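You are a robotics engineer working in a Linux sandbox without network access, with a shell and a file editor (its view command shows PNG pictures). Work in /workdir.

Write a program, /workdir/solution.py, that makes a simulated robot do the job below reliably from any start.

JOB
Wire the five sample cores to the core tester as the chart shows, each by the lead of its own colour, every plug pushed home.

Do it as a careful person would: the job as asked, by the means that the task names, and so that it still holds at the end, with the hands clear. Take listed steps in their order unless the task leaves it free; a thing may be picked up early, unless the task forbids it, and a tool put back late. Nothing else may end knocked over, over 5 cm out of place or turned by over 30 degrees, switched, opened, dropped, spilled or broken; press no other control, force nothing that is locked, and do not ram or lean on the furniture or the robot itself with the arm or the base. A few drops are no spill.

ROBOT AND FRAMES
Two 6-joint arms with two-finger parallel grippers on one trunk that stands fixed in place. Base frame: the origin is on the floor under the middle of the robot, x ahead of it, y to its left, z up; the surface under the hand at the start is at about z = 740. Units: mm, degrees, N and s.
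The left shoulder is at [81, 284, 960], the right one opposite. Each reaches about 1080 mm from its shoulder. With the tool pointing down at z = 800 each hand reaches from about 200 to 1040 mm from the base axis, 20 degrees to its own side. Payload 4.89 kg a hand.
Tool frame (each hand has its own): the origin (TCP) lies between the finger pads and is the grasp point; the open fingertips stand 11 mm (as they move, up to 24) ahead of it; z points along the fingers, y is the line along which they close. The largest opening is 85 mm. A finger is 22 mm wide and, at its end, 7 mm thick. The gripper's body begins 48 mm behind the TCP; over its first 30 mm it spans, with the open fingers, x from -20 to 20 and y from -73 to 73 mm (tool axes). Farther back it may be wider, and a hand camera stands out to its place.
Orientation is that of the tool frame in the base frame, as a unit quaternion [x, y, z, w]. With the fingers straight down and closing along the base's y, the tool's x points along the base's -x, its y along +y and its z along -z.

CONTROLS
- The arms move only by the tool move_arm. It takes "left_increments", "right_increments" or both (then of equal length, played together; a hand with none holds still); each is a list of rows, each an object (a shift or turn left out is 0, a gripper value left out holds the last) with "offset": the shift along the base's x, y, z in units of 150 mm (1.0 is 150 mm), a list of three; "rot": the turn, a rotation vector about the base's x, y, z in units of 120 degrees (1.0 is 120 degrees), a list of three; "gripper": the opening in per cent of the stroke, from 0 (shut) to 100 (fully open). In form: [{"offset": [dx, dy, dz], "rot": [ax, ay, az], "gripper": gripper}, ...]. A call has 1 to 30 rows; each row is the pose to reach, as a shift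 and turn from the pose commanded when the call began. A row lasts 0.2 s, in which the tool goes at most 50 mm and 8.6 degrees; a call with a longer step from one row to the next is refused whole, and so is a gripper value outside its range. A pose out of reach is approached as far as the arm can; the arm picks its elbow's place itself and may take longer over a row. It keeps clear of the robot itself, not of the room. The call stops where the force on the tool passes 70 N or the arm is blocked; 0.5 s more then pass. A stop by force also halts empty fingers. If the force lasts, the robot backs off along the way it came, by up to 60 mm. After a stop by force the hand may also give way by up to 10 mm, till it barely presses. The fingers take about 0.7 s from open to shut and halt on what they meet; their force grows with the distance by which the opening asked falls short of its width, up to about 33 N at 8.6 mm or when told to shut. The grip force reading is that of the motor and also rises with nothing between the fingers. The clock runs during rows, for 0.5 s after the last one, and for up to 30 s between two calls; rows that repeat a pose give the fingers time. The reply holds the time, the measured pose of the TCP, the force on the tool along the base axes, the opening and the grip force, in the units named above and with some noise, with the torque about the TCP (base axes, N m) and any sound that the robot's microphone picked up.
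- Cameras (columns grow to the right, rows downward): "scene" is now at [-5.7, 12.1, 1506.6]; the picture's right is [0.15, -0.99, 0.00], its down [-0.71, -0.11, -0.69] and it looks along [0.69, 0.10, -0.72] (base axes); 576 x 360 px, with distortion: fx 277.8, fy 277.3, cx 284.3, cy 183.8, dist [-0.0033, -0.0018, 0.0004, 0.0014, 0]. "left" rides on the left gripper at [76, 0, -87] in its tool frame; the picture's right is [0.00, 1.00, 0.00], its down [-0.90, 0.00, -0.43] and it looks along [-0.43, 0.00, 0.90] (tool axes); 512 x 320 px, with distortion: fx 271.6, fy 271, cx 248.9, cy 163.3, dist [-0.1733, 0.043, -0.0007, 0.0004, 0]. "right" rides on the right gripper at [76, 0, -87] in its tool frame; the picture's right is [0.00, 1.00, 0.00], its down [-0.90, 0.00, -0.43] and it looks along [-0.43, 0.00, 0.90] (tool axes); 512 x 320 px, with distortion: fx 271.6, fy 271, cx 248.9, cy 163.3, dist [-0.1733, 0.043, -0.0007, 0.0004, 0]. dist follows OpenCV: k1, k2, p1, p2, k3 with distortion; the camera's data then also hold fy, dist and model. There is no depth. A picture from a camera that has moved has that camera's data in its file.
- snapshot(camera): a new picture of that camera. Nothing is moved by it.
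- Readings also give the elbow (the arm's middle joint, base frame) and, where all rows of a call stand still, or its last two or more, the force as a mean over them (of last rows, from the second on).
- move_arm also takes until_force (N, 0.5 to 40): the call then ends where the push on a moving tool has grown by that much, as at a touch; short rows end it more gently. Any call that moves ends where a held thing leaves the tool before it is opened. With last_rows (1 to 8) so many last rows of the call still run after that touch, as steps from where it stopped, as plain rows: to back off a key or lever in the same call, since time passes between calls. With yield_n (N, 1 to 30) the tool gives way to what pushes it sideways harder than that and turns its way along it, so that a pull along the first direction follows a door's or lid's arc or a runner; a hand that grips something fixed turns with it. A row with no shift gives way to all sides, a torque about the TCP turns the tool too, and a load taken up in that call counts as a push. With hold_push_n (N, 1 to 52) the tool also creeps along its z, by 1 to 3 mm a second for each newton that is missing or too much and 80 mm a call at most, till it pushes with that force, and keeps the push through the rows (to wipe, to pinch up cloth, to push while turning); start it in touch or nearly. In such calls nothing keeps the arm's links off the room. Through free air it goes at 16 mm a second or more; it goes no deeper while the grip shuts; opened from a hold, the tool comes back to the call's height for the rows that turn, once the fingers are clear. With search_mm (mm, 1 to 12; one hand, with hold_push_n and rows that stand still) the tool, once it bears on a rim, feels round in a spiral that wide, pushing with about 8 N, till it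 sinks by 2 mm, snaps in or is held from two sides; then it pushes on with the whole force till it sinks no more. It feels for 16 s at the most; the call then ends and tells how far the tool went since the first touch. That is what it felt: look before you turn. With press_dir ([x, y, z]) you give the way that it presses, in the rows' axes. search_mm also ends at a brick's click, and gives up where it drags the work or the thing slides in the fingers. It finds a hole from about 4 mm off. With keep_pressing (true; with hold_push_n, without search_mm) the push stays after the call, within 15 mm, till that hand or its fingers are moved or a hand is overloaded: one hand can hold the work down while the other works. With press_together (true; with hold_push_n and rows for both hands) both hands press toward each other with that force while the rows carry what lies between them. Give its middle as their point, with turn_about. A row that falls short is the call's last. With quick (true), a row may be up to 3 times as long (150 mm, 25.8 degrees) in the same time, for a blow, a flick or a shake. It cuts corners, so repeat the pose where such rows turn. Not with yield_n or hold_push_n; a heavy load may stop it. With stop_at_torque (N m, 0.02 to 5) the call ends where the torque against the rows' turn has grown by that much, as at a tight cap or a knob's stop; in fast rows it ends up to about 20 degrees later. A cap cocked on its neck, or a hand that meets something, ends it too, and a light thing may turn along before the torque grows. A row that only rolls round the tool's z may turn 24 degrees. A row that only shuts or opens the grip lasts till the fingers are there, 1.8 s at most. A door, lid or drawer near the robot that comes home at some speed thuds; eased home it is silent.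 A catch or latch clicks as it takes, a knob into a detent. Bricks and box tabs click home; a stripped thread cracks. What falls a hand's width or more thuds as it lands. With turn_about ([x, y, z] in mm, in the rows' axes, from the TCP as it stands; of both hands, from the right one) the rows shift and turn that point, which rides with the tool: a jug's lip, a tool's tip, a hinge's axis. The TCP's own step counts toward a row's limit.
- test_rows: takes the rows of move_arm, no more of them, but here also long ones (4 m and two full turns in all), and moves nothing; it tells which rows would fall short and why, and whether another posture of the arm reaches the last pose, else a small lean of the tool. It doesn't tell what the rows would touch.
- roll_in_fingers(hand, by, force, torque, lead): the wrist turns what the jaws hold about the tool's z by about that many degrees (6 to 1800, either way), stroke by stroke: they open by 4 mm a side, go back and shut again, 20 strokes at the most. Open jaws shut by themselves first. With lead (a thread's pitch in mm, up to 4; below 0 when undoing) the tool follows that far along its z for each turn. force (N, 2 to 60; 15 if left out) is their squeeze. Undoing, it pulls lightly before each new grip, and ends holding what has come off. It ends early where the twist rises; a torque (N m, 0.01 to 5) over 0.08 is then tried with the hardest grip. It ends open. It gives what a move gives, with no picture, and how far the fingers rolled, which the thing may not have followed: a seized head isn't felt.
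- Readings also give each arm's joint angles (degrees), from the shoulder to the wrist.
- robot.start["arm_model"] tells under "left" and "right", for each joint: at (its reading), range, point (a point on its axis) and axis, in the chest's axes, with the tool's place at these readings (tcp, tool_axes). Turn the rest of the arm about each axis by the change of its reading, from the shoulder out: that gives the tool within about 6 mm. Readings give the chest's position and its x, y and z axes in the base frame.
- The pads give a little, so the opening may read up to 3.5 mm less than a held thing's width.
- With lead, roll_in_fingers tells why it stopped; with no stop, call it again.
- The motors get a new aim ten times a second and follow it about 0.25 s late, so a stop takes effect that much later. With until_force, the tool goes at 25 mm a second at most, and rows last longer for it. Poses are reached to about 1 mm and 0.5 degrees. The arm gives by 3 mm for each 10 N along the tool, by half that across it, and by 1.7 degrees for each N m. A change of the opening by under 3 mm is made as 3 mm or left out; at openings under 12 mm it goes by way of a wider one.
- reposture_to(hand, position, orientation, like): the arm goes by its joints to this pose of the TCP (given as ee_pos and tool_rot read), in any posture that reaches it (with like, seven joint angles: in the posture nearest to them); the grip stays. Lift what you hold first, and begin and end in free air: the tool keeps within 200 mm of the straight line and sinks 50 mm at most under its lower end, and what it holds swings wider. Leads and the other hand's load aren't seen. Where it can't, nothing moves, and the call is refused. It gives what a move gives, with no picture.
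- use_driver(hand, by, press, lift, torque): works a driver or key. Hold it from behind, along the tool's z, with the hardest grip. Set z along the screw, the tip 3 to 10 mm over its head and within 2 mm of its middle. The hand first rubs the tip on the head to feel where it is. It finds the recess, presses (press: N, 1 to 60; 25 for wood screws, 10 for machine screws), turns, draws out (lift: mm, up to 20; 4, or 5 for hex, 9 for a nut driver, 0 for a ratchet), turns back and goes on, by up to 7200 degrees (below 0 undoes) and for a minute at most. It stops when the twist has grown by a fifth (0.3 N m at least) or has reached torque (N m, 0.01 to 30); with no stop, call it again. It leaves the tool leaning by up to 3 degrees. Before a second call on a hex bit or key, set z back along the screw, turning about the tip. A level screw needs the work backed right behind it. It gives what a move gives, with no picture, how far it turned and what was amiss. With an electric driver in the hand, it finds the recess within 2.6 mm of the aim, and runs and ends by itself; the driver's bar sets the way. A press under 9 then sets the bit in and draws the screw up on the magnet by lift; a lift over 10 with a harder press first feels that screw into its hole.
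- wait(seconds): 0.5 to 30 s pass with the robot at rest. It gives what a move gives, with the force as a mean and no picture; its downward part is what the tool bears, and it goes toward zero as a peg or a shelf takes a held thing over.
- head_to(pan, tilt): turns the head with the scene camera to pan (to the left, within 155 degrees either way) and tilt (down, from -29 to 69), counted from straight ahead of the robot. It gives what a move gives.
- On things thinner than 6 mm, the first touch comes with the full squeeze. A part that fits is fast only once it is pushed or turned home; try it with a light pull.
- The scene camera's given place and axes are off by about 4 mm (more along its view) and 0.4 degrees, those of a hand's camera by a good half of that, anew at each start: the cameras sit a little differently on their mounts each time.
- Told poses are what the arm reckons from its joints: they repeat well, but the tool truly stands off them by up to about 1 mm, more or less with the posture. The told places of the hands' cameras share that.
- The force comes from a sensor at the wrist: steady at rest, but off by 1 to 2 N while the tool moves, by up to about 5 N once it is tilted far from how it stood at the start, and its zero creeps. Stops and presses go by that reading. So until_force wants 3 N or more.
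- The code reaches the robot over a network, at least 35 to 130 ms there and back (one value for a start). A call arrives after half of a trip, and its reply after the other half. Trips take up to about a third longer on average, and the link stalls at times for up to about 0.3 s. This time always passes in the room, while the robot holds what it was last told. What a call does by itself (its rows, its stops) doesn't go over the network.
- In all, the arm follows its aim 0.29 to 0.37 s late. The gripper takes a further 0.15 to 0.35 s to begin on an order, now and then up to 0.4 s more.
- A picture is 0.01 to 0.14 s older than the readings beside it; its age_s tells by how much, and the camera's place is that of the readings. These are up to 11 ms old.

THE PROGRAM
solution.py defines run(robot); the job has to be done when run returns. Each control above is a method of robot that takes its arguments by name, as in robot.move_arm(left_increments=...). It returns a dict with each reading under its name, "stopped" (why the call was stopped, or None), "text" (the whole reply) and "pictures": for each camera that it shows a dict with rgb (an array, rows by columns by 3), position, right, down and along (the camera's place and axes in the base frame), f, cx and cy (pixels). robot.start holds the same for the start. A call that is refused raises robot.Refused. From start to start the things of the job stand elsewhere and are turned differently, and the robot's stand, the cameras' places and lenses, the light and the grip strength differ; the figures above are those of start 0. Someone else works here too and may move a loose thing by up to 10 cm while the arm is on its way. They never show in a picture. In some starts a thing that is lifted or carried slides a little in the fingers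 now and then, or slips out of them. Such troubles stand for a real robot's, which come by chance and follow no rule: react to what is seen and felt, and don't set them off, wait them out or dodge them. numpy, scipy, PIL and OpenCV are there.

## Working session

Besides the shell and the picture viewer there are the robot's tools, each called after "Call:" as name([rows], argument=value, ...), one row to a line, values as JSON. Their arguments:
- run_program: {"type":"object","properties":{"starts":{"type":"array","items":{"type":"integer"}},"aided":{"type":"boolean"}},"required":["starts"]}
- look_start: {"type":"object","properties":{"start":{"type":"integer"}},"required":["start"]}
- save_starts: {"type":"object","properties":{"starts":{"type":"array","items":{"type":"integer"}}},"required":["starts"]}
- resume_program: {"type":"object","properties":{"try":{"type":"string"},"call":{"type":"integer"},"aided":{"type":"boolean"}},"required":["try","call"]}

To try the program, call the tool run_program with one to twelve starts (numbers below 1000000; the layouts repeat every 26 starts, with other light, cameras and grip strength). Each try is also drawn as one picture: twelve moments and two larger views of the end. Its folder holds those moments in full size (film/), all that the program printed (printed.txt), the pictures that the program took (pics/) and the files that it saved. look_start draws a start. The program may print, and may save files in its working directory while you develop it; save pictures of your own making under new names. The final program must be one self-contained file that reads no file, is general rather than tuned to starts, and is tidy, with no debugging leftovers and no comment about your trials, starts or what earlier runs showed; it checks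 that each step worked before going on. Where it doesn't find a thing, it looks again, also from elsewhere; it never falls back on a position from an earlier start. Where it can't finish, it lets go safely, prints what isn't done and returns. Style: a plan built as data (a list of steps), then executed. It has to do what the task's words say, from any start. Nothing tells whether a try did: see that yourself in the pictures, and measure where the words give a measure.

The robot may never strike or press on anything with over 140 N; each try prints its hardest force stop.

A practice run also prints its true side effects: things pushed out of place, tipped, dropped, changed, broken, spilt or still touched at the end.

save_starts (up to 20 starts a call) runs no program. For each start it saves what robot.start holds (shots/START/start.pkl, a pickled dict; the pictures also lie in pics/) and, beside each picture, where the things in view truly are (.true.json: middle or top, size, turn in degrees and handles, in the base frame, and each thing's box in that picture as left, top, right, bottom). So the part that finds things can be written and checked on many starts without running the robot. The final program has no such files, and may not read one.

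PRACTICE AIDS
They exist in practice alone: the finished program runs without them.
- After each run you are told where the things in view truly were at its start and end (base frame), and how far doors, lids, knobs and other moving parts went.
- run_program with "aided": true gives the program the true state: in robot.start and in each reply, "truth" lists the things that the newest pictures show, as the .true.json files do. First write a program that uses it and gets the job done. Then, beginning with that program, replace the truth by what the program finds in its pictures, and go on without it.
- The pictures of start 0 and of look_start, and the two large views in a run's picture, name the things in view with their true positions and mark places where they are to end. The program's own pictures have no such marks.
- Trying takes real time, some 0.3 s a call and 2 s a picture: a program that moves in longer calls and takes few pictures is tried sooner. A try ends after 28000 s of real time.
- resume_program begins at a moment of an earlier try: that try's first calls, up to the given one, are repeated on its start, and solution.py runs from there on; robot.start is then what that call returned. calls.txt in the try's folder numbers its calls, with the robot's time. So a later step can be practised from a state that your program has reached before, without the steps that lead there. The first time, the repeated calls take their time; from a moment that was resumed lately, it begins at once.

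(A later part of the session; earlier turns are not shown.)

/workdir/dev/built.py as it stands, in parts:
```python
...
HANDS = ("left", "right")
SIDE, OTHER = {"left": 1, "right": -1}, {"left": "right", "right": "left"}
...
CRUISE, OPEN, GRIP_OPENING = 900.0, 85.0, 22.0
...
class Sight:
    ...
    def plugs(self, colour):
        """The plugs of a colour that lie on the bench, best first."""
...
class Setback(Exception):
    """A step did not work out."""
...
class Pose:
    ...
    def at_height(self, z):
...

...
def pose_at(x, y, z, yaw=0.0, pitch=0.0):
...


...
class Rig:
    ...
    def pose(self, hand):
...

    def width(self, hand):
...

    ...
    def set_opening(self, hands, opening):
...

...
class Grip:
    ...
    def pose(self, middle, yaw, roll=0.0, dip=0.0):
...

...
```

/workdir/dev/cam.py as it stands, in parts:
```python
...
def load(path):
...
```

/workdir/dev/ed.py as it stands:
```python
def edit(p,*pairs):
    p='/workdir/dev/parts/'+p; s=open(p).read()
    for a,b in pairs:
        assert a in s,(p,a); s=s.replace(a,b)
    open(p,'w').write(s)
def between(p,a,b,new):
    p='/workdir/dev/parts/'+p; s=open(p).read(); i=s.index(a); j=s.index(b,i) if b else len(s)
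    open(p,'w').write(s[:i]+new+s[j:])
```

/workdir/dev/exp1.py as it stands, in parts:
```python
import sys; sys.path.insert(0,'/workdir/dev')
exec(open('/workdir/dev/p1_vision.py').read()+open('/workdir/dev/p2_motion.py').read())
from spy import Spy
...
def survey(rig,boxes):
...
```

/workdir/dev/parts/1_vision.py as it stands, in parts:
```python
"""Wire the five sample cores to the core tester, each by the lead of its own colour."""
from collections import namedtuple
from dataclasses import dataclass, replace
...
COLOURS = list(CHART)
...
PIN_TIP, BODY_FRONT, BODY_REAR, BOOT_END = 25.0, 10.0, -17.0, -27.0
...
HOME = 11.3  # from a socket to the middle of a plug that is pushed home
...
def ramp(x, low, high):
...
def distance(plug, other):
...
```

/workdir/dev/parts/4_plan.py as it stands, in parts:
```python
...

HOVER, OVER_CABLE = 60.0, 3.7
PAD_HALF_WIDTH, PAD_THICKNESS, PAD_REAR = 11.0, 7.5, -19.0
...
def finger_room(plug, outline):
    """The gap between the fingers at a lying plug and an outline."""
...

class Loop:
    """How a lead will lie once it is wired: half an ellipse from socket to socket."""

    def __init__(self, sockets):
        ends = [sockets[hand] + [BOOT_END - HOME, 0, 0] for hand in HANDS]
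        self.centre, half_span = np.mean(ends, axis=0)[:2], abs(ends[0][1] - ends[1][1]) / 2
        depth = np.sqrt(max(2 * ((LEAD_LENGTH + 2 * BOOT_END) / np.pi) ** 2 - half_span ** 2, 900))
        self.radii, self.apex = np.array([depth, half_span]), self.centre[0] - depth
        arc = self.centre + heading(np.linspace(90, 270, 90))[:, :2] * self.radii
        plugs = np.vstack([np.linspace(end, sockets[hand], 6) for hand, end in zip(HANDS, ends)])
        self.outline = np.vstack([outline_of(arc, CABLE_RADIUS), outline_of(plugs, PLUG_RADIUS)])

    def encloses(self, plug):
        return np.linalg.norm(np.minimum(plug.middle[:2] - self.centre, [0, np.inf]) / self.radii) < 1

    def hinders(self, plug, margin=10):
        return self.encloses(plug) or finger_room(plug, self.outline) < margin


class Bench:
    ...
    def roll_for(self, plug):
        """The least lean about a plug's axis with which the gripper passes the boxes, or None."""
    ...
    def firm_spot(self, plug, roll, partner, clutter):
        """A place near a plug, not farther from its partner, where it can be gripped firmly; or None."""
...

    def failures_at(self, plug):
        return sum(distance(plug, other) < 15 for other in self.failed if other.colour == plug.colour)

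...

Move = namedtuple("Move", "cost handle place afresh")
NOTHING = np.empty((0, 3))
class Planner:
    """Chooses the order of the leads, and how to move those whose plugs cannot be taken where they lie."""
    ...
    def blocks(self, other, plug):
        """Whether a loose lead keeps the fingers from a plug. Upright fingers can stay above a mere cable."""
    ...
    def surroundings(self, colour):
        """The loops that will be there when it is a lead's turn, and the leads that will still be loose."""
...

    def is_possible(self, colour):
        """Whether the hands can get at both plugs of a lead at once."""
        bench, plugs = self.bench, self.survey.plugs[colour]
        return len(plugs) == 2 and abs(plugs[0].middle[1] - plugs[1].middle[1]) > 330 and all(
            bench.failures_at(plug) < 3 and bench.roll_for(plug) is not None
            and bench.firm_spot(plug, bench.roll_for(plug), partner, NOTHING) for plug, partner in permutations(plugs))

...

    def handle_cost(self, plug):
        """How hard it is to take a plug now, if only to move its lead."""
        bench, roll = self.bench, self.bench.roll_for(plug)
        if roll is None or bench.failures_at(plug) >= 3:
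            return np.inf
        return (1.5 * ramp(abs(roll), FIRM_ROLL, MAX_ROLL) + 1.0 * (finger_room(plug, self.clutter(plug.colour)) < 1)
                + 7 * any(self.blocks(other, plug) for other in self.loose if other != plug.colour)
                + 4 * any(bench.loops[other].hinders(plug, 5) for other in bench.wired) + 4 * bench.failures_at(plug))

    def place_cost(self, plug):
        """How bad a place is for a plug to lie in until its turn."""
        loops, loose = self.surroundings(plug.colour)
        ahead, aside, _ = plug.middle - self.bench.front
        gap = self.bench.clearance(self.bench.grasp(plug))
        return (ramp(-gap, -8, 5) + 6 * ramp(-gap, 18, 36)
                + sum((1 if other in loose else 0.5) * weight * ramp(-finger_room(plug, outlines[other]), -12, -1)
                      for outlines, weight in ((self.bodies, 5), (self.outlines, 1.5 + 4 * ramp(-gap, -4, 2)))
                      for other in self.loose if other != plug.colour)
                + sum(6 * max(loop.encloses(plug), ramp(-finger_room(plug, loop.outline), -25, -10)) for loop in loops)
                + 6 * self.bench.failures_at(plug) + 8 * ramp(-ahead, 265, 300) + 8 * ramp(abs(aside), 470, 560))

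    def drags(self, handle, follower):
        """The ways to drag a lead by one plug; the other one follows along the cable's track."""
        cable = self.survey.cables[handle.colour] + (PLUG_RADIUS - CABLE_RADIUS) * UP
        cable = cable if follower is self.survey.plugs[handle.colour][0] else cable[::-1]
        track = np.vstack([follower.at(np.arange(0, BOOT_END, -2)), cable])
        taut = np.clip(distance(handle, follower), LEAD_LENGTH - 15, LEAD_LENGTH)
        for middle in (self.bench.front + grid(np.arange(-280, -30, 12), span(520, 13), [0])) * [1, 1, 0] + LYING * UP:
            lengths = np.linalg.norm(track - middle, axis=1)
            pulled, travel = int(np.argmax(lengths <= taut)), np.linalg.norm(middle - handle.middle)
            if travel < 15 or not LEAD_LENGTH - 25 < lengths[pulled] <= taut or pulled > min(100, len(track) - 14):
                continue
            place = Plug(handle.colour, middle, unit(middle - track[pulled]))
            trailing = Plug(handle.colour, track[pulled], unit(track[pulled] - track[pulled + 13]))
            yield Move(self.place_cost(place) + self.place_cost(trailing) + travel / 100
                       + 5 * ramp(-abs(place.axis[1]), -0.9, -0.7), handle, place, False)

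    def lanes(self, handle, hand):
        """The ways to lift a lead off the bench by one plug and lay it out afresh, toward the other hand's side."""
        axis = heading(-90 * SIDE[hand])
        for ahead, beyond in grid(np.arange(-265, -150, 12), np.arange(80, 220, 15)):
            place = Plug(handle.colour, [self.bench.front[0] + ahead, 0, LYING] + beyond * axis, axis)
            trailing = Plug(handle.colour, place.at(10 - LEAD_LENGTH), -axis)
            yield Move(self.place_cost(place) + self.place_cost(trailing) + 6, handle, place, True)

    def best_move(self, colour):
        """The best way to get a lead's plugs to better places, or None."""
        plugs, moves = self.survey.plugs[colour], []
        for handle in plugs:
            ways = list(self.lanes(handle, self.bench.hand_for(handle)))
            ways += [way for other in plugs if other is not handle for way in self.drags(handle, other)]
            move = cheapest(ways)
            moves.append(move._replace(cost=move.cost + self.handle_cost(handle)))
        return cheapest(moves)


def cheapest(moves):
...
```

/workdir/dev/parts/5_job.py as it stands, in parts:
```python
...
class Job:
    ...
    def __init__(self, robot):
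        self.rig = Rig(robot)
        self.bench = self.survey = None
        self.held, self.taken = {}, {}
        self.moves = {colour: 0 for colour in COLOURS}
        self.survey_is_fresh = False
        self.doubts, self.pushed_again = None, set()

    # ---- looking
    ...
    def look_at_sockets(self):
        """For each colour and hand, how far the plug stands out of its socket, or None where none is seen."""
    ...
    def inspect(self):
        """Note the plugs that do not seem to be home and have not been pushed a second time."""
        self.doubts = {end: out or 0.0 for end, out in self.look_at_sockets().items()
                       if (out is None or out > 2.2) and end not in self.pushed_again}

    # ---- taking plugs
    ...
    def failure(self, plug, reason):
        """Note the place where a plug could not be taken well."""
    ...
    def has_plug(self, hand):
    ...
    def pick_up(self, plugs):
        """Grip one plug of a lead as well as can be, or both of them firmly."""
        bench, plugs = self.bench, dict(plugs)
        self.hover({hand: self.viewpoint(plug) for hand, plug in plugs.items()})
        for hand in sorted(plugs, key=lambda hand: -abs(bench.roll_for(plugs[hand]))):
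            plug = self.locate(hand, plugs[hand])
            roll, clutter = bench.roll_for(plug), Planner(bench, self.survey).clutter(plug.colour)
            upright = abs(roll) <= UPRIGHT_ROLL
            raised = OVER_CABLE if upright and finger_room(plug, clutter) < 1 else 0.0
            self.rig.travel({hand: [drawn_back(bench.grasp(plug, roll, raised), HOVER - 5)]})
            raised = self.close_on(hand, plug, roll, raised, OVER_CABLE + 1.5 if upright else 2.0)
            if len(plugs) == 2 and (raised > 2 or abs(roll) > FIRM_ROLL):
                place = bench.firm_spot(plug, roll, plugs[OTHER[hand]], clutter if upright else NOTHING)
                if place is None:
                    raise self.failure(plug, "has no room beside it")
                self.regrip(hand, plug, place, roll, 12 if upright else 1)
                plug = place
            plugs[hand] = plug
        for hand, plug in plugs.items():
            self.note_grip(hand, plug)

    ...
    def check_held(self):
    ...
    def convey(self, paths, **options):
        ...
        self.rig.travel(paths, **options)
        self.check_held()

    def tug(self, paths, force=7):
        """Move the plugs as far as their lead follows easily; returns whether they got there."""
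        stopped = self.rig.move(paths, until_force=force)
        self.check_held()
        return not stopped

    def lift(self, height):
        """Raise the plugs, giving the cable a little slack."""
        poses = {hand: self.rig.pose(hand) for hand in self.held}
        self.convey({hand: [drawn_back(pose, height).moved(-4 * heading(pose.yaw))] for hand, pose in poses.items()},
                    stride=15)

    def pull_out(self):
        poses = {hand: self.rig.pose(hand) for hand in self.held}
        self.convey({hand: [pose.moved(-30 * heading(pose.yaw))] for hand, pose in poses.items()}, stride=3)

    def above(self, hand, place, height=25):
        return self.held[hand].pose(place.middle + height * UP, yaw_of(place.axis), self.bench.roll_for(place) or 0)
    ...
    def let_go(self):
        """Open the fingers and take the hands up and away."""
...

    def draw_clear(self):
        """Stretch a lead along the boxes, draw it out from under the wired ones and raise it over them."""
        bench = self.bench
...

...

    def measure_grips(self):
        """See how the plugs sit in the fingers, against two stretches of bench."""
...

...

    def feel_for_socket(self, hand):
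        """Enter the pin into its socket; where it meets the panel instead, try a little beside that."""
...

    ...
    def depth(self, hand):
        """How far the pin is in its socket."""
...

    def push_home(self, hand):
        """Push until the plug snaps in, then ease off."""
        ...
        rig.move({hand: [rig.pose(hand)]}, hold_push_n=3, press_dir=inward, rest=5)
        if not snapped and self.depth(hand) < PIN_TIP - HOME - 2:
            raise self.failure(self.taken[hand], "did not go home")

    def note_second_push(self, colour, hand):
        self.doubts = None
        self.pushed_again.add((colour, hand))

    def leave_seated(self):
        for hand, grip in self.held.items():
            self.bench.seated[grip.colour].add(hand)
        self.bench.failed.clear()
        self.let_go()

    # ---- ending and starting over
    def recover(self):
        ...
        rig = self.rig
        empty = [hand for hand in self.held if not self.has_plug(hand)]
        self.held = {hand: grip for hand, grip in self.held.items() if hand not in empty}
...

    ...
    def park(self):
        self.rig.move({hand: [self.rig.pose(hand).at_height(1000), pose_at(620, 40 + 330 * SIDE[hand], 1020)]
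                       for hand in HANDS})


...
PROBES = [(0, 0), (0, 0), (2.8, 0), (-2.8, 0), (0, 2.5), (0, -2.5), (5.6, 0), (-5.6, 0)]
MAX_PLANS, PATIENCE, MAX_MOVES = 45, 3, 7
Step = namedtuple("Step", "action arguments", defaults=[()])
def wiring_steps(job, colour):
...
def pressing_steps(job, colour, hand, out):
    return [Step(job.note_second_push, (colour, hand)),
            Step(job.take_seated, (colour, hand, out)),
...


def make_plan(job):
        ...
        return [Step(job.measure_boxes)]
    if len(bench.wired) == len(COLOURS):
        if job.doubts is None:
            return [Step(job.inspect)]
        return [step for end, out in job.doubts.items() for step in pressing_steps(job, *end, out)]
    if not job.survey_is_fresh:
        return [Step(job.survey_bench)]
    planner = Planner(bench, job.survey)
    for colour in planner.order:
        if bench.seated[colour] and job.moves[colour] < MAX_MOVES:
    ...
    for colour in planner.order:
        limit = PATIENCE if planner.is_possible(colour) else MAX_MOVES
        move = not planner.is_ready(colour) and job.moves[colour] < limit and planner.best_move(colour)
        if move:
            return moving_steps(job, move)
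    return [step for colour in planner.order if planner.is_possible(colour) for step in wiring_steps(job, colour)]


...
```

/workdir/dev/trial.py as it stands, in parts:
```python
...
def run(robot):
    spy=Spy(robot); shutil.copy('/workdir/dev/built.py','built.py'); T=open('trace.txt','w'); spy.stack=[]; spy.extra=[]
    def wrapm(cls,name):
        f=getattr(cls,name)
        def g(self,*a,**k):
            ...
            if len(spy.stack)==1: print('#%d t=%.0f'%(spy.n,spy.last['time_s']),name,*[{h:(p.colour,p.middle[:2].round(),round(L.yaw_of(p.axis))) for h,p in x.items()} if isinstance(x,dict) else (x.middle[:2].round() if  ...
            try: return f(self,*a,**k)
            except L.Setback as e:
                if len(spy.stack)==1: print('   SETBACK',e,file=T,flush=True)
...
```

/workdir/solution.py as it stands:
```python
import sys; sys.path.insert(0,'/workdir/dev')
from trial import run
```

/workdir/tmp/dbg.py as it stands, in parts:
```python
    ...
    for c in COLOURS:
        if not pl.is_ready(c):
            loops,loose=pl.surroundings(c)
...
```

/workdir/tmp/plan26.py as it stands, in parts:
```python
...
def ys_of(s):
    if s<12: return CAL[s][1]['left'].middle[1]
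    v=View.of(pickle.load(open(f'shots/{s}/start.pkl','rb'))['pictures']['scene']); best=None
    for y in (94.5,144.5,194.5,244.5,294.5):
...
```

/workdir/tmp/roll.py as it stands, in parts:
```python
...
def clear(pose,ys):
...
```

View /workdir/tmp/g.png

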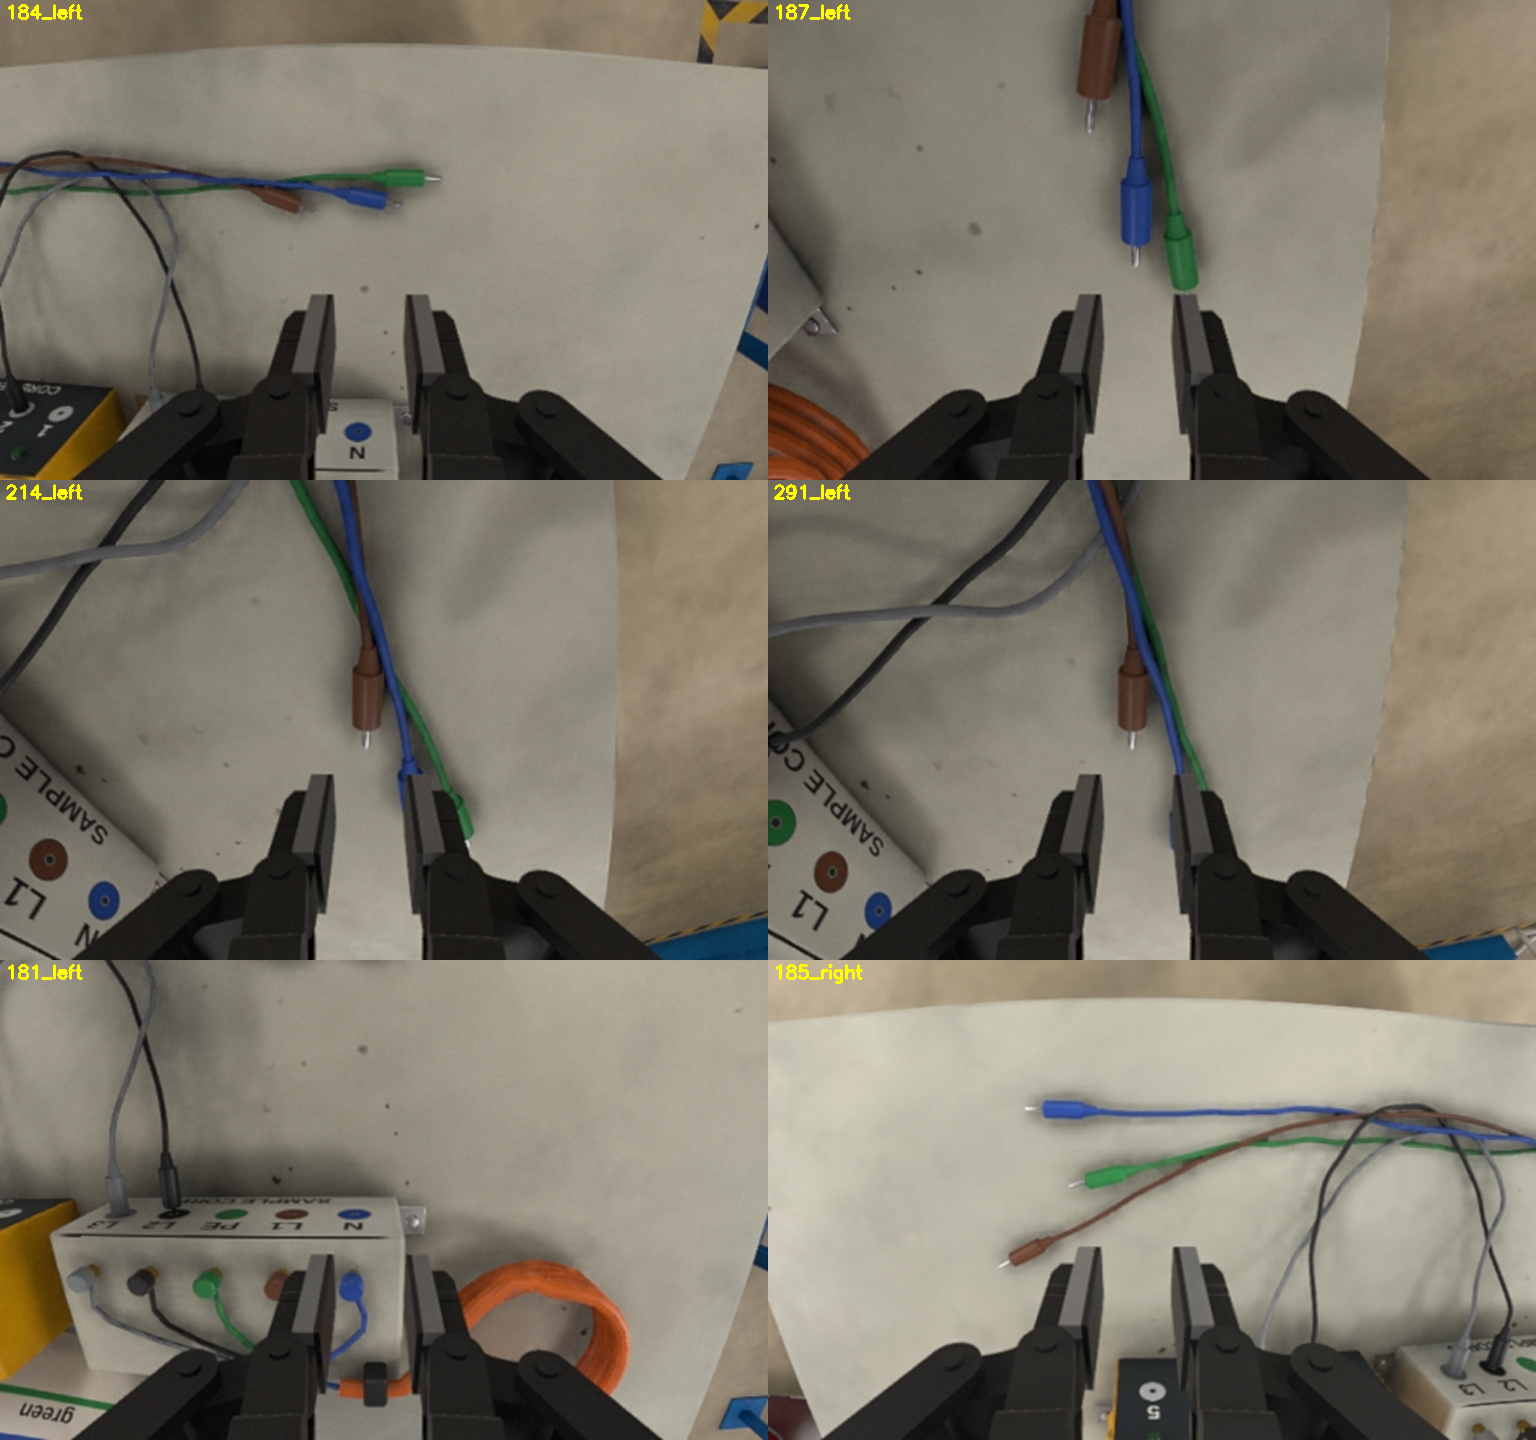

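```bash
cd /workdir; python - <<'E'
import sys; sys.path.insert(0,'dev')
from ed import *
edit('4_plan.py',("HOVER, OVER_CABLE = 60.0, 3.7","HOVER, OVER_CABLE, HIGHEST_PINCH = 60.0, 3.7, 8.5"),
("""    def failures_at(self, plug):
        return sum(distance(plug, other) < 15 for""","""    def failures_at(self, plug, within=15):
        return sum(distance(plug, other) < within for"""),
("weight * ramp(-finger_room(plug, outlines[other]), -12, -1)","weight * crowding(finger_room(plug, outlines[other]))"),
("6 * self.bench.failures_at(plug) + 8","6 * self.bench.failures_at(plug, 40) + 8"),
("""class Loop:
""","""def crowding(room):
    return 0.8 * ramp(-room, -12, -1) + 0.3 * ramp(-room, -35, -12)


class Loop:
"""))
edit('5_job.py',("OVER_CABLE + 1.5 if upright else 2.0","HIGHEST_PINCH if upright else 2.0"),
("        self.doubts, self.pushed_again = None, set()\n","        self.doubts, self.unsure, self.extra_pushes = None, set(), Counter()\n"),
("        self.moves = {colour: 0 for colour in COLOURS}\n","        self.moves = Counter()\n"),
("""        \"\"\"Note the plugs that do not seem to be home and have not been pushed a second time.\"\"\"
        self.doubts = {end: out or 0.0 for end, out in self.look_at_sockets().items()
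                       if (out is None or out > 2.2) and end not in self.pushed_again}
""","""        \"\"\"Note the plugs that were not heard to snap in or do not look home, with how far they stand out.\"\"\"
        self.doubts = {(colour, hand): out or 0.0 for (colour, hand), out in self.look_at_sockets().items()
                       if hand in self.bench.seated[colour] and self.extra_pushes[colour, hand] < 2
                       and (out is None or out > 2.2 or (colour, hand) in self.unsure)}
        self.unsure.clear()
"""),
("""        if not snapped and self.depth(hand) < PIN_TIP - HOME - 2:
            raise self.failure(self.taken[hand], "did not go home")

    def note_second_push(self, colour, hand):
        self.doubts = None
        self.pushed_again.add((colour, hand))

    def leave_seated(self):
        for hand, grip in self.held.items():
            self.bench.seated[grip.colour].add(hand)
        self.bench.failed.clear()
        self.let_go()
""","""        self.check_held()
        if not snapped and self.depth(hand) < PIN_TIP - HOME - 7:
            raise self.failure(self.taken[hand], "did not go in")
        if not snapped and not self.extra_pushes[self.held[hand].colour, hand]:
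            self.unsure.add((self.held[hand].colour, hand))

    def count_extra_push(self, colour, hand):
        self.doubts = None
        self.extra_pushes[colour, hand] += 1

    def leave_seated(self):
        for hand, grip in self.held.items():
            self.bench.seated[grip.colour].add(hand)
        self.bench.failed.clear()
        self.doubts = None
        self.let_go()
        if self.unsure:
            raise Setback("a plug was not heard to snap in")
"""),
("Step(job.note_second_push,","Step(job.count_extra_push,"),
("""    if len(bench.wired) == len(COLOURS):
        if job.doubts is None:
            return [Step(job.inspect)]
        return [step for end, out in job.doubts.items() for step in pressing_steps(job, *end, out)]
""","""    finished = len(bench.wired) == len(COLOURS)
    if job.unsure or finished and job.doubts is None:
        return [Step(job.inspect)]
    if job.doubts or finished:
        return [step for end, out in job.doubts.items() for step in pressing_steps(job, *end, out)]
"""),("MAX_PLANS, PATIENCE, MAX_MOVES = 45, 3, 7","MAX_PLANS, PATIENCE, MAX_MOVES = 70, 4, 8"))
edit('1_vision.py',("from collections import namedtuple","from collections import Counter, namedtuple"))
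E
python tmp/plan26.py | grep -v '\[\]'; for s in 5 11 18; do echo == $s; cut -c1-150 runs/014_start$s/trace.txt | grep  'pick_up\|lay_afresh\|drag_to\|SETB'; done
```

```text
1 blac gree blue brow grey ['blue-r r0 [ -6 -80] 2.2']   1.5
3 grey blac brow gree blue ['grey-r r0 [-28 -38] 2.3', 'grey-r r0 [ 12 -13] 2.1', 'grey-r r0 [-12  13] 2.1', 'grey-r r0 [-12  13] 2.1', 'grey-r r0 [-12 -13] 2.2', 'grey-r r0 [-12  13] 2.1']   5.2
5 blac grey brow blue gree ['green-l r0 [-192 -451] 6.0 AFRESH']   1.3
6 brow blac grey blue gree ['black-l r0 [-96  34] 1.9', 'grey-l r0 [-76   3] 2.0']   2.4
7 blac brow grey gree blue ['black-r r0 [ -42 -131] 2.4', 'brown-l r0 [-4 26] 0.9']   2.1
9 blac brow blue grey gree ['black-r r0 [-134 -189] 4.4', 'grey-l r0 [ 58 105] 2.7']   2.2
11 blue brow grey blac gree ['black-r r0 [-174  300] 6.6 AFRESH']   1.2
14 blac gree brow grey blue ['brown-l r0 [-112  -11] 1.7']   1.2
15 blac brow blue grey gree ['grey-l r0 [-38  52] 1.8']   1.4
18 brow blue grey blac gree ['black-r r10 [-210  349] 14.5 AFRESH']   1.3
19 gree blac brow grey blue ['black-r r4 [-10 -24] 4.2']   1.3
20 blac brow blue grey gree ['black-r r0 [   4 -129] 4.6']   1.2
== 5
#29 t=24 pick_up {'left': ('green', array([800., 372.]), 83)}
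#35 t=39 lay_afresh left [610. -80.]
#48 t=85 pick_up {'left': ('blue', array([772., 219.]), 77)}
#54 t=100 drag_to left [739. 231.]
#64 t=114 pick_up {'left': ('black', array([813., 275.]), 58), 'right': ('black', array([ 810., -230.]), -79)}
#97 t=182 pick_up {'left': ('grey', array([742., 145.]), 85), 'right': ('grey', array([ 753., -372.]), -91)}
   SETBACK the brown lead has moved
#135 t=265 pick_up {'right': ('green', array([619., -76.]), -108)}
#141 t=280 drag_to right [607. -94.]
#151 t=293 pick_up {'left': ('blue', array([700., 212.]), 43), 'right': ('blue', array([ 668., -269.]), -84)}
   SETBACK the brown lead has moved
#184 t=361 pick_up {'left': ('brown', array([654., 226.]), 85), 'right': ('brown', array([ 749., -241.]), -109)}
#216 t=426 pick_up {'left': ('green', array([603., 419.]), 87), 'right': ('green', array([607., -91.]), -98)}
== 11
#29 t=20 pick_up {'right': ('black', array([ 783., -205.]), -97)}
#35 t=34 lay_afresh right [610. 110.]
#49 t=81 pick_up {'left': ('blue', array([859., 434.]), 86), 'right': ('blue', array([829., -81.]), -94)}
#87 t=156 pick_up {'left': ('brown', array([743., 225.]), 89), 'right': ('brown', array([ 727., -290.]), -92)}
#120 t=225 pick_up {'left': ('grey', array([639., 272.]), 90), 'right': ('grey', array([ 649., -245.]), -89)}
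#153 t=291 pick_up {'left': ('black', array([610., 108.]), 90), 'right': ('black', array([ 636., -403.]), -85)}
#186 t=363 pick_up {'left': ('green', array([698., 340.]), 91), 'right': ('green', array([ 708., -178.]), -89)}
== 18
#29 t=25 pick_up {'right': ('brown', array([ 830., -376.]), -92)}
#35 t=39 lay_afresh right [610.  80.]
#48 t=86 pick_up {'left': ('black', array([821., 248.]), 91)}
#54 t=102 drag_to left [787. 283.]
#64 t=118 pick_up {'left': ('blue', array([858., 335.]), 80), 'right': ('blue', array([ 777., -166.]), -82)}
#97 t=185 pick_up {'left': ('black', array([785., 283.]), 94), 'right': ('black', array([ 819., -235.]), -90)}
#135 t=260 pick_up {'left': ('brown', array([602.,  80.]), 59), 'right': ('brown', array([ 633., -345.]), -46)}
#168 t=330 pick_up {'left': ('green', array([706., 201.]), 100), 'right': ('green', array([ 640., -295.]), -85)}
#201 t=397 pick_up {'left': ('grey', array([645., 186.]), 93), 'right': ('grey', array([ 705., -330.]), -88)}
```

```bash
cd /workdir; python - <<'E'
import sys; sys.path.insert(0,'dev')
from ed import *
between('4_plan.py',"    def is_possible(self","    def handle_cost",'''    def is_possible(self, plugs):
        """Whether the hands can get at both plugs of a lead at once."""
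        bench = self.bench
        return len(plugs) == 2 and abs(plugs[0].middle[1] - plugs[1].middle[1]) > 330 and all(
            bench.failures_at(plug) < 3 and bench.roll_for(plug) is not None
            and bench.firm_spot(plug, bench.roll_for(plug), partner, NOTHING) for plug, partner in permutations(plugs))

    def is_ready(self, plugs):
        """Whether nothing will be in the way of a lead's plugs when it is its turn."""
        return self.is_possible(plugs) and not any(map(self.is_hindered, plugs))

    def is_hindered(self, plug):
        loops, loose = self.surroundings(plug.colour)
        return (self.bench.failures_at(plug) or any(loop.hinders(plug) for loop in loops)
                or any(self.blocks(other, plug) for other in loose))

''')
edit('4_plan.py',('"cost handle place afresh"','"cost handle place trailing afresh"'),
("handle, place, False)","handle, place, trailing, False)"),("handle, place, True)","handle, place, trailing, True)"),
("""            move = cheapest(ways)
            moves.append(move._replace(cost=move.cost + self.handle_cost(handle)))
        return cheapest(moves)
""","""            ways.sort(key=lambda way: way.cost)
            move = next((way for way in ways[:60] if self.is_ready([way.place, way.trailing])), None)
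            move = move or ways[0]._replace(cost=ways[0].cost + 5)
            moves.append(move._replace(cost=move.cost + self.handle_cost(handle)))
        return cheapest(moves)
"""))
edit('5_job.py',("""        limit = PATIENCE if planner.is_possible(colour) else MAX_MOVES
        move = not planner.is_ready(colour) and job.moves[colour] < limit and planner.best_move(colour)
""","""        limit = PATIENCE if planner.is_possible(plugs[colour]) else MAX_MOVES
        move = not planner.is_ready(plugs[colour]) and job.moves[colour] < limit and planner.best_move(colour)
"""),("    planner = Planner(bench, job.survey)\n    for colour","    planner, plugs = Planner(bench, job.survey), job.survey.plugs\n    for colour"),
("    return [step for colour in planner.order if planner.is_possible(colour) for step in wiring_steps(job, colour)]","    return [step for colour in planner.order if planner.is_possible(plugs[colour])\n            for step in wiring_steps(job, colour)]"))
E
sed -i 's/pl.is_ready(c)/pl.is_ready(P[c])/' tmp/plan26.py tmp/dbg.py; python tmp/plan26.py | grep -v '\[\]'; python tmp/dbg.py 3
```

```text
1 blac gree blue brow grey ['blue-r r0 [ -6 -80] 2.2']   1.4
3 grey blac brow gree blue ['grey-r r0 [ -4 -64] 2.5']   1.3
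5 blac grey brow blue gree ['green-l r0 [-192 -451] 6.0 AFRESH']   1.3
6 brow blac grey blue gree ['black-l r0 [-96  34] 1.9', 'grey-l r0 [-76   3] 2.0']   2.4
7 blac brow grey gree blue ['black-r r0 [ -42 -131] 2.4', 'brown-l r0 [-4 26] 0.9']   2.4
9 blac brow blue grey gree ['black-r r0 [-134 -189] 4.4', 'grey-l r0 [ 58 105] 2.7']   2.5
11 blue brow grey blac gree ['black-r r0 [-174  300] 6.6 AFRESH']   1.4
14 blac gree brow grey blue ['brown-l r0 [-112  -11] 1.7']   1.3
15 blac brow blue grey gree ['grey-l r0 [-38  52] 1.8']   1.5
18 brow blue grey blac gree ['black-r r10 [-210  349] 14.5 AFRESH']   1.4
19 gree blac brow grey blue ['black-r r4 [-10 -24] 4.2']   1.5
20 blac brow blue grey gree ['black-r r0 [   4 -129] 4.6']   1.2
3 grey [-12.  93.] 75 roll None gap -41.6 firm False hind [] blocks [] cost 7.1 handle inf
3 grey [-144. -404.] -105 roll 0.0 gap 95.1 firm True hind [] blocks [] cost 1.9 handle 0.0
```

```bash
cd /workdir; cp solution.py dev/wrapper_solution.py; python -c "import sys;sys.path.insert(0,'dev');import load"; cp dev/built.py solution.py; wc solution.py
```

```text
 1415  8113 70454 solution.py
```

Call:
run_program(starts=[27,30])

```text
start 27: the program ran to its end; ended at 477 s after 247 calls; force stops 0; side effects: none; picture: runs/015_start27/film.png
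truly, at the start (base frame, mm): grey test lead middle [630.0, 18.0, 742.0]; test plug middle [641.0, 275.0, 746.0], turned 120.0 degrees; test plug middle [619.0, -240.0, 746.0], turned 0.0 degrees; green test lead middle [788.0, 223.0, 743.0]; test plug middle [747.0, 478.0, 746.0], turned 9.0 degrees; test plug middle [817.0, -33.0, 746.0], turned -179.0 degrees; brown test lead middle [696.0, -14.0, 743.0]; test plug middle [732.0, 242.0, 746.0], turned -8.0 degrees; test plug middle [658.0, -269.0, 746.0], turned 171.0 degrees; blue test lead middle [812.0, 186.0, 743.0]; test plug middle [844.0, 440.0, 746.0], turned -7.0 degrees; test plug middle [780.0, -68.0, 746.0], turned 177.0 degrees; black test lead middle [846.0, -29.0, 743.0]; test plug middle [840.0, 229.0, 746.0], turned 1.0 degrees; test plug middle [847.0, -287.0, 746.0], turned -180.0 degrees
truly, at the end (base frame, mm): grey test lead middle [733.0, 64.0, 762.0]; test plug middle [863.0, 161.0, 785.0], turned -30.0 degrees; test plug middle [863.0, -25.0, 785.0], turned 113.0 degrees; green test lead middle [764.0, 64.0, 763.0]; test plug middle [863.0, 245.0, 785.0], turned -84.0 degrees; brown test lead middle [737.0, 169.0, 761.0]; test plug middle [863.0, 287.0, 785.0], turned -79.0 degrees; test plug middle [863.0, 59.0, 785.0], turned 112.0 degrees; blue test lead middle [780.0, 131.0, 770.0]; test plug middle [863.0, 329.0, 785.0], turned 86.0 degrees; black test lead middle [735.0, 100.0, 756.0]; test plug middle [863.0, 203.0, 785.0], turned 81.0 degrees; test plug middle [863.0, 17.0, 785.0], turned -93.0 degrees
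All five cores are wired.

start 30: the program ran to its end; ended at 394 s after 207 calls; force stops 0; side effects: none; picture: runs/015_start30/film.png
truly, at the start (base frame, mm): grey test lead middle [632.0, 26.0, 742.0]; test plug middle [617.0, 283.0, 746.0], turned 14.0 degrees; test plug middle [648.0, -232.0, 746.0], turned 11.0 degrees; green test lead middle [662.0, 148.0, 743.0]; test plug middle [695.0, 403.0, 746.0], turned -7.0 degrees; test plug middle [627.0, -108.0, 747.0], turned 177.0 degrees; brown test lead middle [745.0, 25.0, 743.0]; test plug middle [748.0, 282.0, 746.0], turned 180.0 degrees; test plug middle [749.0, -233.0, 746.0], turned -1.0 degrees; blue test lead middle [799.0, 190.0, 742.0]; test plug middle [763.0, 445.0, 746.0], turned 20.0 degrees; test plug middle [834.0, -66.0, 746.0], turned 20.0 degrees; black test lead middle [753.0, -22.0, 744.0]; test plug middle [828.0, 225.0, 747.0], turned 163.0 degrees; test plug middle [696.0, -273.0, 746.0], turned -13.0 degrees
truly, at the end (base frame, mm): grey test lead middle [732.0, 64.0, 762.0]; test plug middle [863.0, 161.0, 785.0], turned -72.0 degrees; test plug middle [863.0, -25.0, 785.0], turned -107.0 degrees; green test lead middle [762.0, 66.0, 767.0]; test plug middle [863.0, 245.0, 785.0], turned -84.0 degrees; brown test lead middle [737.0, 168.0, 761.0]; test plug middle [863.0, 287.0, 785.0], turned -76.0 degrees; test plug middle [863.0, 59.0, 785.0], turned 117.0 degrees; blue test lead middle [781.0, 130.0, 769.0]; test plug middle [863.0, 329.0, 785.0], turned -85.0 degrees; test plug middle [863.0, -67.0, 785.0], turned 93.0 degrees; black test lead middle [735.0, 103.0, 756.0]; test plug middle [863.0, 203.0, 785.0], turned 89.0 degrees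; test plug middle [863.0, 17.0, 785.0], turned 91.0 degrees
All five cores are wired.
```

```bash
cd /workdir; cp solution.py tmp/fallback_015.py; cp -r dev/parts tmp/parts_015; python - <<'E'
import sys; sys.path.insert(0,'dev')
from ed import *
edit('5_job.py',("""        self.rig.move({hand: [self.rig.pose(hand).at_height(1000), pose_at(620, 40 + 330 * SIDE[hand], 1020)]
                       for hand in HANDS})
""","""        y = self.bench.front[1] if self.bench else 0
        self.rig.move({hand: [self.rig.pose(hand).at_height(1000), pose_at(690, y + 170 * SIDE[hand], 1020, pitch=12)]
                       for hand in HANDS}, opening=OPEN)
"""),
("empty = [hand for hand in self.held if not self.has_plug(hand)]","empty = [hand for hand in self.held if rig.width(hand) < 2.5]"))
s=open('dev/trial.py').read()
s=s.replace("""            try: return f(self,*a,**k)
""","""            try:
                out=f(self,*a,**k)
                if len(spy.stack)==1: inject(self,name)
                return out
""")
s=s.replace("""    def wrapm(cls,name):
""","""    import json; from dataclasses import replace
    F=json.load(open('/workdir/dev/faults.json')); key='%.0f'%robot.start['left_ee_pos'][0]; print('key',key,file=T); todo=list(F.get(key,[]))
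    def inject(job,name):
        if not todo or todo[0][0]!=name or len(job.held)<todo[0][3]: return
        _,kind,hand,_=todo.pop(0); hands=[h for h in job.held if hand in(h,'any')]
        print('   FAULT',name,kind,hands,file=T,flush=True)
        if kind=='drop':
            job.rig.set_opening(hands,24); job.rig.set_opening(hands,0)
        elif kind!='skip':
            for h in hands: g=job.held[h]; job.held[h]=replace(g,middle=g.middle+np.array(kind,float))
    def wrapm(cls,name):
""")
open('dev/trial.py','w').write(s)
import pickle,json
keys={s:'%.0f'%pickle.load(open(f'shots/{s}/start.pkl','rb'))['left_ee_pos'][0] for s in range(26)}
print(keys); json.dump(keys,open('dev/keys.json','w'))
F={keys[0]:[['lift','drop','left',2],['draw_clear','skip','any',2],['line_up','drop','right',2],['line_up','skip','any',2],['measure_grips',[0,0,3],'left',2],['measure_grips','drop','left',2]],
keys[8]:[['line_up','skip','any',2],['line_up','skip','any',2],['draw_clear','drop','right',2],['measure_grips',[4,0,0],'any',2],['line_up','drop','left',2]],
keys[10]:[['measure_grips',[-4,0,0],'any',2],['measure_grips',[0,0,-3],'any',2],['line_up','drop','any',2]],
keys[13]:[['line_up','skip','any',2],['feel_for_socket','drop','right',2],['line_up','skip','any',2],['push_home','drop','right',2]]}
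json.dump(F,open('dev/faults.json','w'))
E
cp dev/wrapper_solution.py solution.py
```

```text
{0: '645', 1: '505', 2: '542', 3: '549', 4: '612', 5: '521', 6: '606', 7: '676', 8: '547', 9: '546', 10: '635', 11: '679', 12: '663', 13: '514', 14: '630', 15: '586', 16: '503', 17: '557', 18: '604', 19: '513', 20: '534', 21: '566', 22: '652', 23: '523', 24: '592', 25: '600'}
```

Call:
run_program(starts=[0,8,10,13], aided=true)

```text
start 0: the program ran to its end; ended at 613 s after 310 calls; force stops 0; side effects: none; picture: runs/016_start0/film.png
truly, at the start (base frame, mm): grey test lead middle [625.0, -19.0, 742.0]; test plug middle [622.0, 239.0, 746.0], turned 123.0 degrees; test plug middle [629.0, -276.0, 746.0], turned 4.0 degrees; green test lead middle [690.0, 134.0, 743.0]; test plug middle [687.0, 392.0, 746.0], turned 1.0 degrees; test plug middle [692.0, -124.0, 746.0], turned 180.0 degrees; brown test lead middle [788.0, 139.0, 743.0]; test plug middle [857.0, 385.0, 746.0], turned -12.0 degrees; test plug middle [725.0, -108.0, 746.0], turned 176.0 degrees; blue test lead middle [755.0, 110.0, 743.0]; test plug middle [741.0, 367.0, 746.0], turned -177.0 degrees; test plug middle [785.0, -144.0, 746.0], turned 7.0 degrees; black test lead middle [789.0, -12.0, 744.0]; test plug middle [778.0, 225.0, 747.0], turned 11.0 degrees; test plug middle [736.0, -257.0, 746.0], turned 176.0 degrees
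truly, at the end (base frame, mm): grey test lead middle [733.0, 16.0, 762.0]; test plug middle [863.0, 111.0, 785.0], turned 20.0 degrees; test plug middle [863.0, -75.0, 785.0], turned -114.0 degrees; green test lead middle [761.0, 17.0, 772.0]; test plug middle [863.0, 195.0, 785.0], turned 61.0 degrees; test plug middle [863.0, -159.0, 785.0], turned 179.0 degrees; brown test lead middle [737.0, 118.0, 760.0]; test plug middle [863.0, 237.0, 785.0], turned -79.0 degrees; test plug middle [863.0, 9.0, 785.0], turned -98.0 degrees; blue test lead middle [778.0, 80.0, 772.0]; test plug middle [863.0, 279.0, 785.0], turned -89.0 degrees; test plug middle [863.0, -117.0, 785.0], turned -91.0 degrees; black test lead middle [734.0, 57.0, 758.0]; test plug middle [863.0, 153.0, 785.0], turned -87.0 degrees; test plug middle [863.0, -33.0, 785.0], turned -99.0 degrees
draw_clear: the black plug slipped out of the left hand
feel_for_socket: the black plug slipped out of the right hand
line_up: the blue plug slipped out of the left hand
All five cores are wired.

start 8: the program ran to its end; ended at 515 s after 295 calls; force stops 0; side effects: ct brown lead core on the floor; ct brown lead channel on the floor; picture: runs/016_start8/film.png
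truly, at the start (base frame, mm): grey test lead middle [636.0, -172.0, 742.0]; test plug middle [651.0, 85.0, 746.0], turned 119.0 degrees; test plug middle [621.0, -430.0, 746.0], turned -1.0 degrees; green test lead middle [706.0, 50.0, 743.0]; test plug middle [699.0, 307.0, 746.0], turned 2.0 degrees; test plug middle [715.0, -208.0, 746.0], turned -179.0 degrees; brown test lead middle [708.0, -105.0, 743.0]; test plug middle [731.0, 151.0, 746.0], turned -4.0 degrees; test plug middle [685.0, -362.0, 746.0], turned 175.0 degrees; blue test lead middle [757.0, -14.0, 742.0]; test plug middle [751.0, 244.0, 746.0], turned 18.0 degrees; test plug middle [764.0, -271.0, 746.0], turned 5.0 degrees; black test lead middle [800.0, -83.0, 743.0]; test plug middle [825.0, 173.0, 746.0], turned -5.0 degrees; test plug middle [772.0, -340.0, 746.0], turned 174.0 degrees
truly, at the end (base frame, mm): grey test lead middle [734.0, -84.0, 759.0]; test plug middle [863.0, 11.0, 785.0], turned -64.0 degrees; test plug middle [863.0, -175.0, 785.0], turned -147.0 degrees; green test lead middle [762.0, -84.0, 767.0]; test plug middle [863.0, 95.0, 785.0], turned -78.0 degrees; test plug middle [863.0, -259.0, 785.0], turned 112.0 degrees; brown test lead middle [634.0, 142.0, 4.0]; test plug middle [456.0, 114.0, 7.0], turned -42.0 degrees; test plug middle [580.0, 121.0, 7.0], turned -120.0 degrees; blue test lead middle [777.0, -19.0, 771.0]; test plug middle [863.0, 179.0, 785.0], turned -89.0 degrees; test plug middle [863.0, -217.0, 785.0], turned -91.0 degrees; black test lead middle [734.0, -42.0, 758.0]; test plug middle [863.0, 53.0, 785.0], turned 87.0 degrees; test plug middle [863.0, -133.0, 785.0], turned -169.0 degrees
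measure_grips: the brown plug slipped out of the right hand
feel_for_socket: the blue plug slipped out of the left hand
Not wired: brown.

start 10: the program ran to its end; ended at 534 s after 268 calls; force stops 0; side effects: none; picture: runs/016_start10/film.png
truly, at the start (base frame, mm): grey test lead middle [655.0, -41.0, 743.0]; test plug middle [598.0, 201.0, 746.0], turned 33.0 degrees; test plug middle [650.0, -297.0, 746.0], turned 176.0 degrees; green test lead middle [653.0, 66.0, 743.0]; test plug middle [695.0, 320.0, 746.0], turned -7.0 degrees; test plug middle [610.0, -189.0, 746.0], turned 170.0 degrees; brown test lead middle [761.0, -27.0, 743.0]; test plug middle [726.0, 228.0, 747.0], turned -156.0 degrees; test plug middle [779.0, -285.0, 746.0], turned 3.0 degrees; blue test lead middle [727.0, 70.0, 742.0]; test plug middle [768.0, 324.0, 746.0], turned 143.0 degrees; test plug middle [701.0, -186.0, 746.0], turned -5.0 degrees; black test lead middle [844.0, 85.0, 743.0]; test plug middle [846.0, 343.0, 746.0], turned 0.0 degrees; test plug middle [839.0, -173.0, 746.0], turned 179.0 degrees
truly, at the end (base frame, mm): grey test lead middle [734.0, 13.0, 759.0]; test plug middle [863.0, 111.0, 785.0], turned 13.0 degrees; test plug middle [863.0, -75.0, 785.0], turned 122.0 degrees; green test lead middle [762.0, 16.0, 768.0]; test plug middle [863.0, 195.0, 785.0], turned -64.0 degrees; test plug middle [863.0, -159.0, 785.0], turned -94.0 degrees; brown test lead middle [743.0, 107.0, 761.0]; test plug middle [863.0, 9.0, 785.0], turned -90.0 degrees; test plug middle [863.0, 237.0, 785.0], turned -90.0 degrees; blue test lead middle [778.0, 81.0, 775.0]; test plug middle [863.0, 279.0, 785.0], turned -82.0 degrees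; test plug middle [863.0, -117.0, 785.0], turned -93.0 degrees; black test lead middle [734.0, 62.0, 758.0]; test plug middle [863.0, 153.0, 785.0], turned 83.0 degrees; test plug middle [863.0, -33.0, 785.0], turned 110.0 degrees
feel_for_socket: the brown plug slipped out of the left hand
All five cores are wired.

start 13: the program ran to its end; ended at 563 s after 272 calls; force stops 0; side effects: none; picture: runs/016_start13/film.png
truly, at the start (base frame, mm): grey test lead middle [683.0, -59.0, 742.0]; test plug middle [657.0, 198.0, 746.0], turned 54.0 degrees; test plug middle [710.0, -315.0, 746.0], turned 9.0 degrees; green test lead middle [655.0, 36.0, 743.0]; test plug middle [619.0, 291.0, 746.0], turned 9.0 degrees; test plug middle [689.0, -220.0, 746.0], turned -172.0 degrees; brown test lead middle [713.0, 74.0, 743.0]; test plug middle [680.0, 330.0, 746.0], turned 8.0 degrees; test plug middle [745.0, -182.0, 746.0], turned -173.0 degrees; blue test lead middle [839.0, 117.0, 742.0]; test plug middle [834.0, 374.0, 746.0], turned 124.0 degrees; test plug middle [844.0, -141.0, 746.0], turned 4.0 degrees; black test lead middle [781.0, 10.0, 743.0]; test plug middle [757.0, 267.0, 746.0], turned 6.0 degrees; test plug middle [803.0, -247.0, 746.0], turned -175.0 degrees
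truly, at the end (base frame, mm): grey test lead middle [733.0, 16.0, 761.0]; test plug middle [863.0, 111.0, 785.0], turned 76.0 degrees; test plug middle [863.0, -75.0, 785.0], turned 163.0 degrees; green test lead middle [761.0, 16.0, 770.0]; test plug middle [863.0, 195.0, 785.0], turned -54.0 degrees; test plug middle [863.0, -159.0, 784.0], turned -103.0 degrees; brown test lead middle [737.0, 119.0, 761.0]; test plug middle [863.0, 237.0, 785.0], turned -70.0 degrees; test plug middle [863.0, 9.0, 785.0], turned 100.0 degrees; blue test lead middle [780.0, 80.0, 769.0]; test plug middle [863.0, 279.0, 785.0], turned 35.0 degrees; test plug middle [863.0, -117.0, 785.0], turned 94.0 degrees; black test lead middle [735.0, 53.0, 756.0]; test plug middle [863.0, 153.0, 785.0], turned 43.0 degrees; test plug middle [863.0, -33.0, 785.0], turned 97.0 degrees
feel_for_socket: the black plug slipped out of the right hand
confirm: the green lead has moved
All five cores are wired.
```

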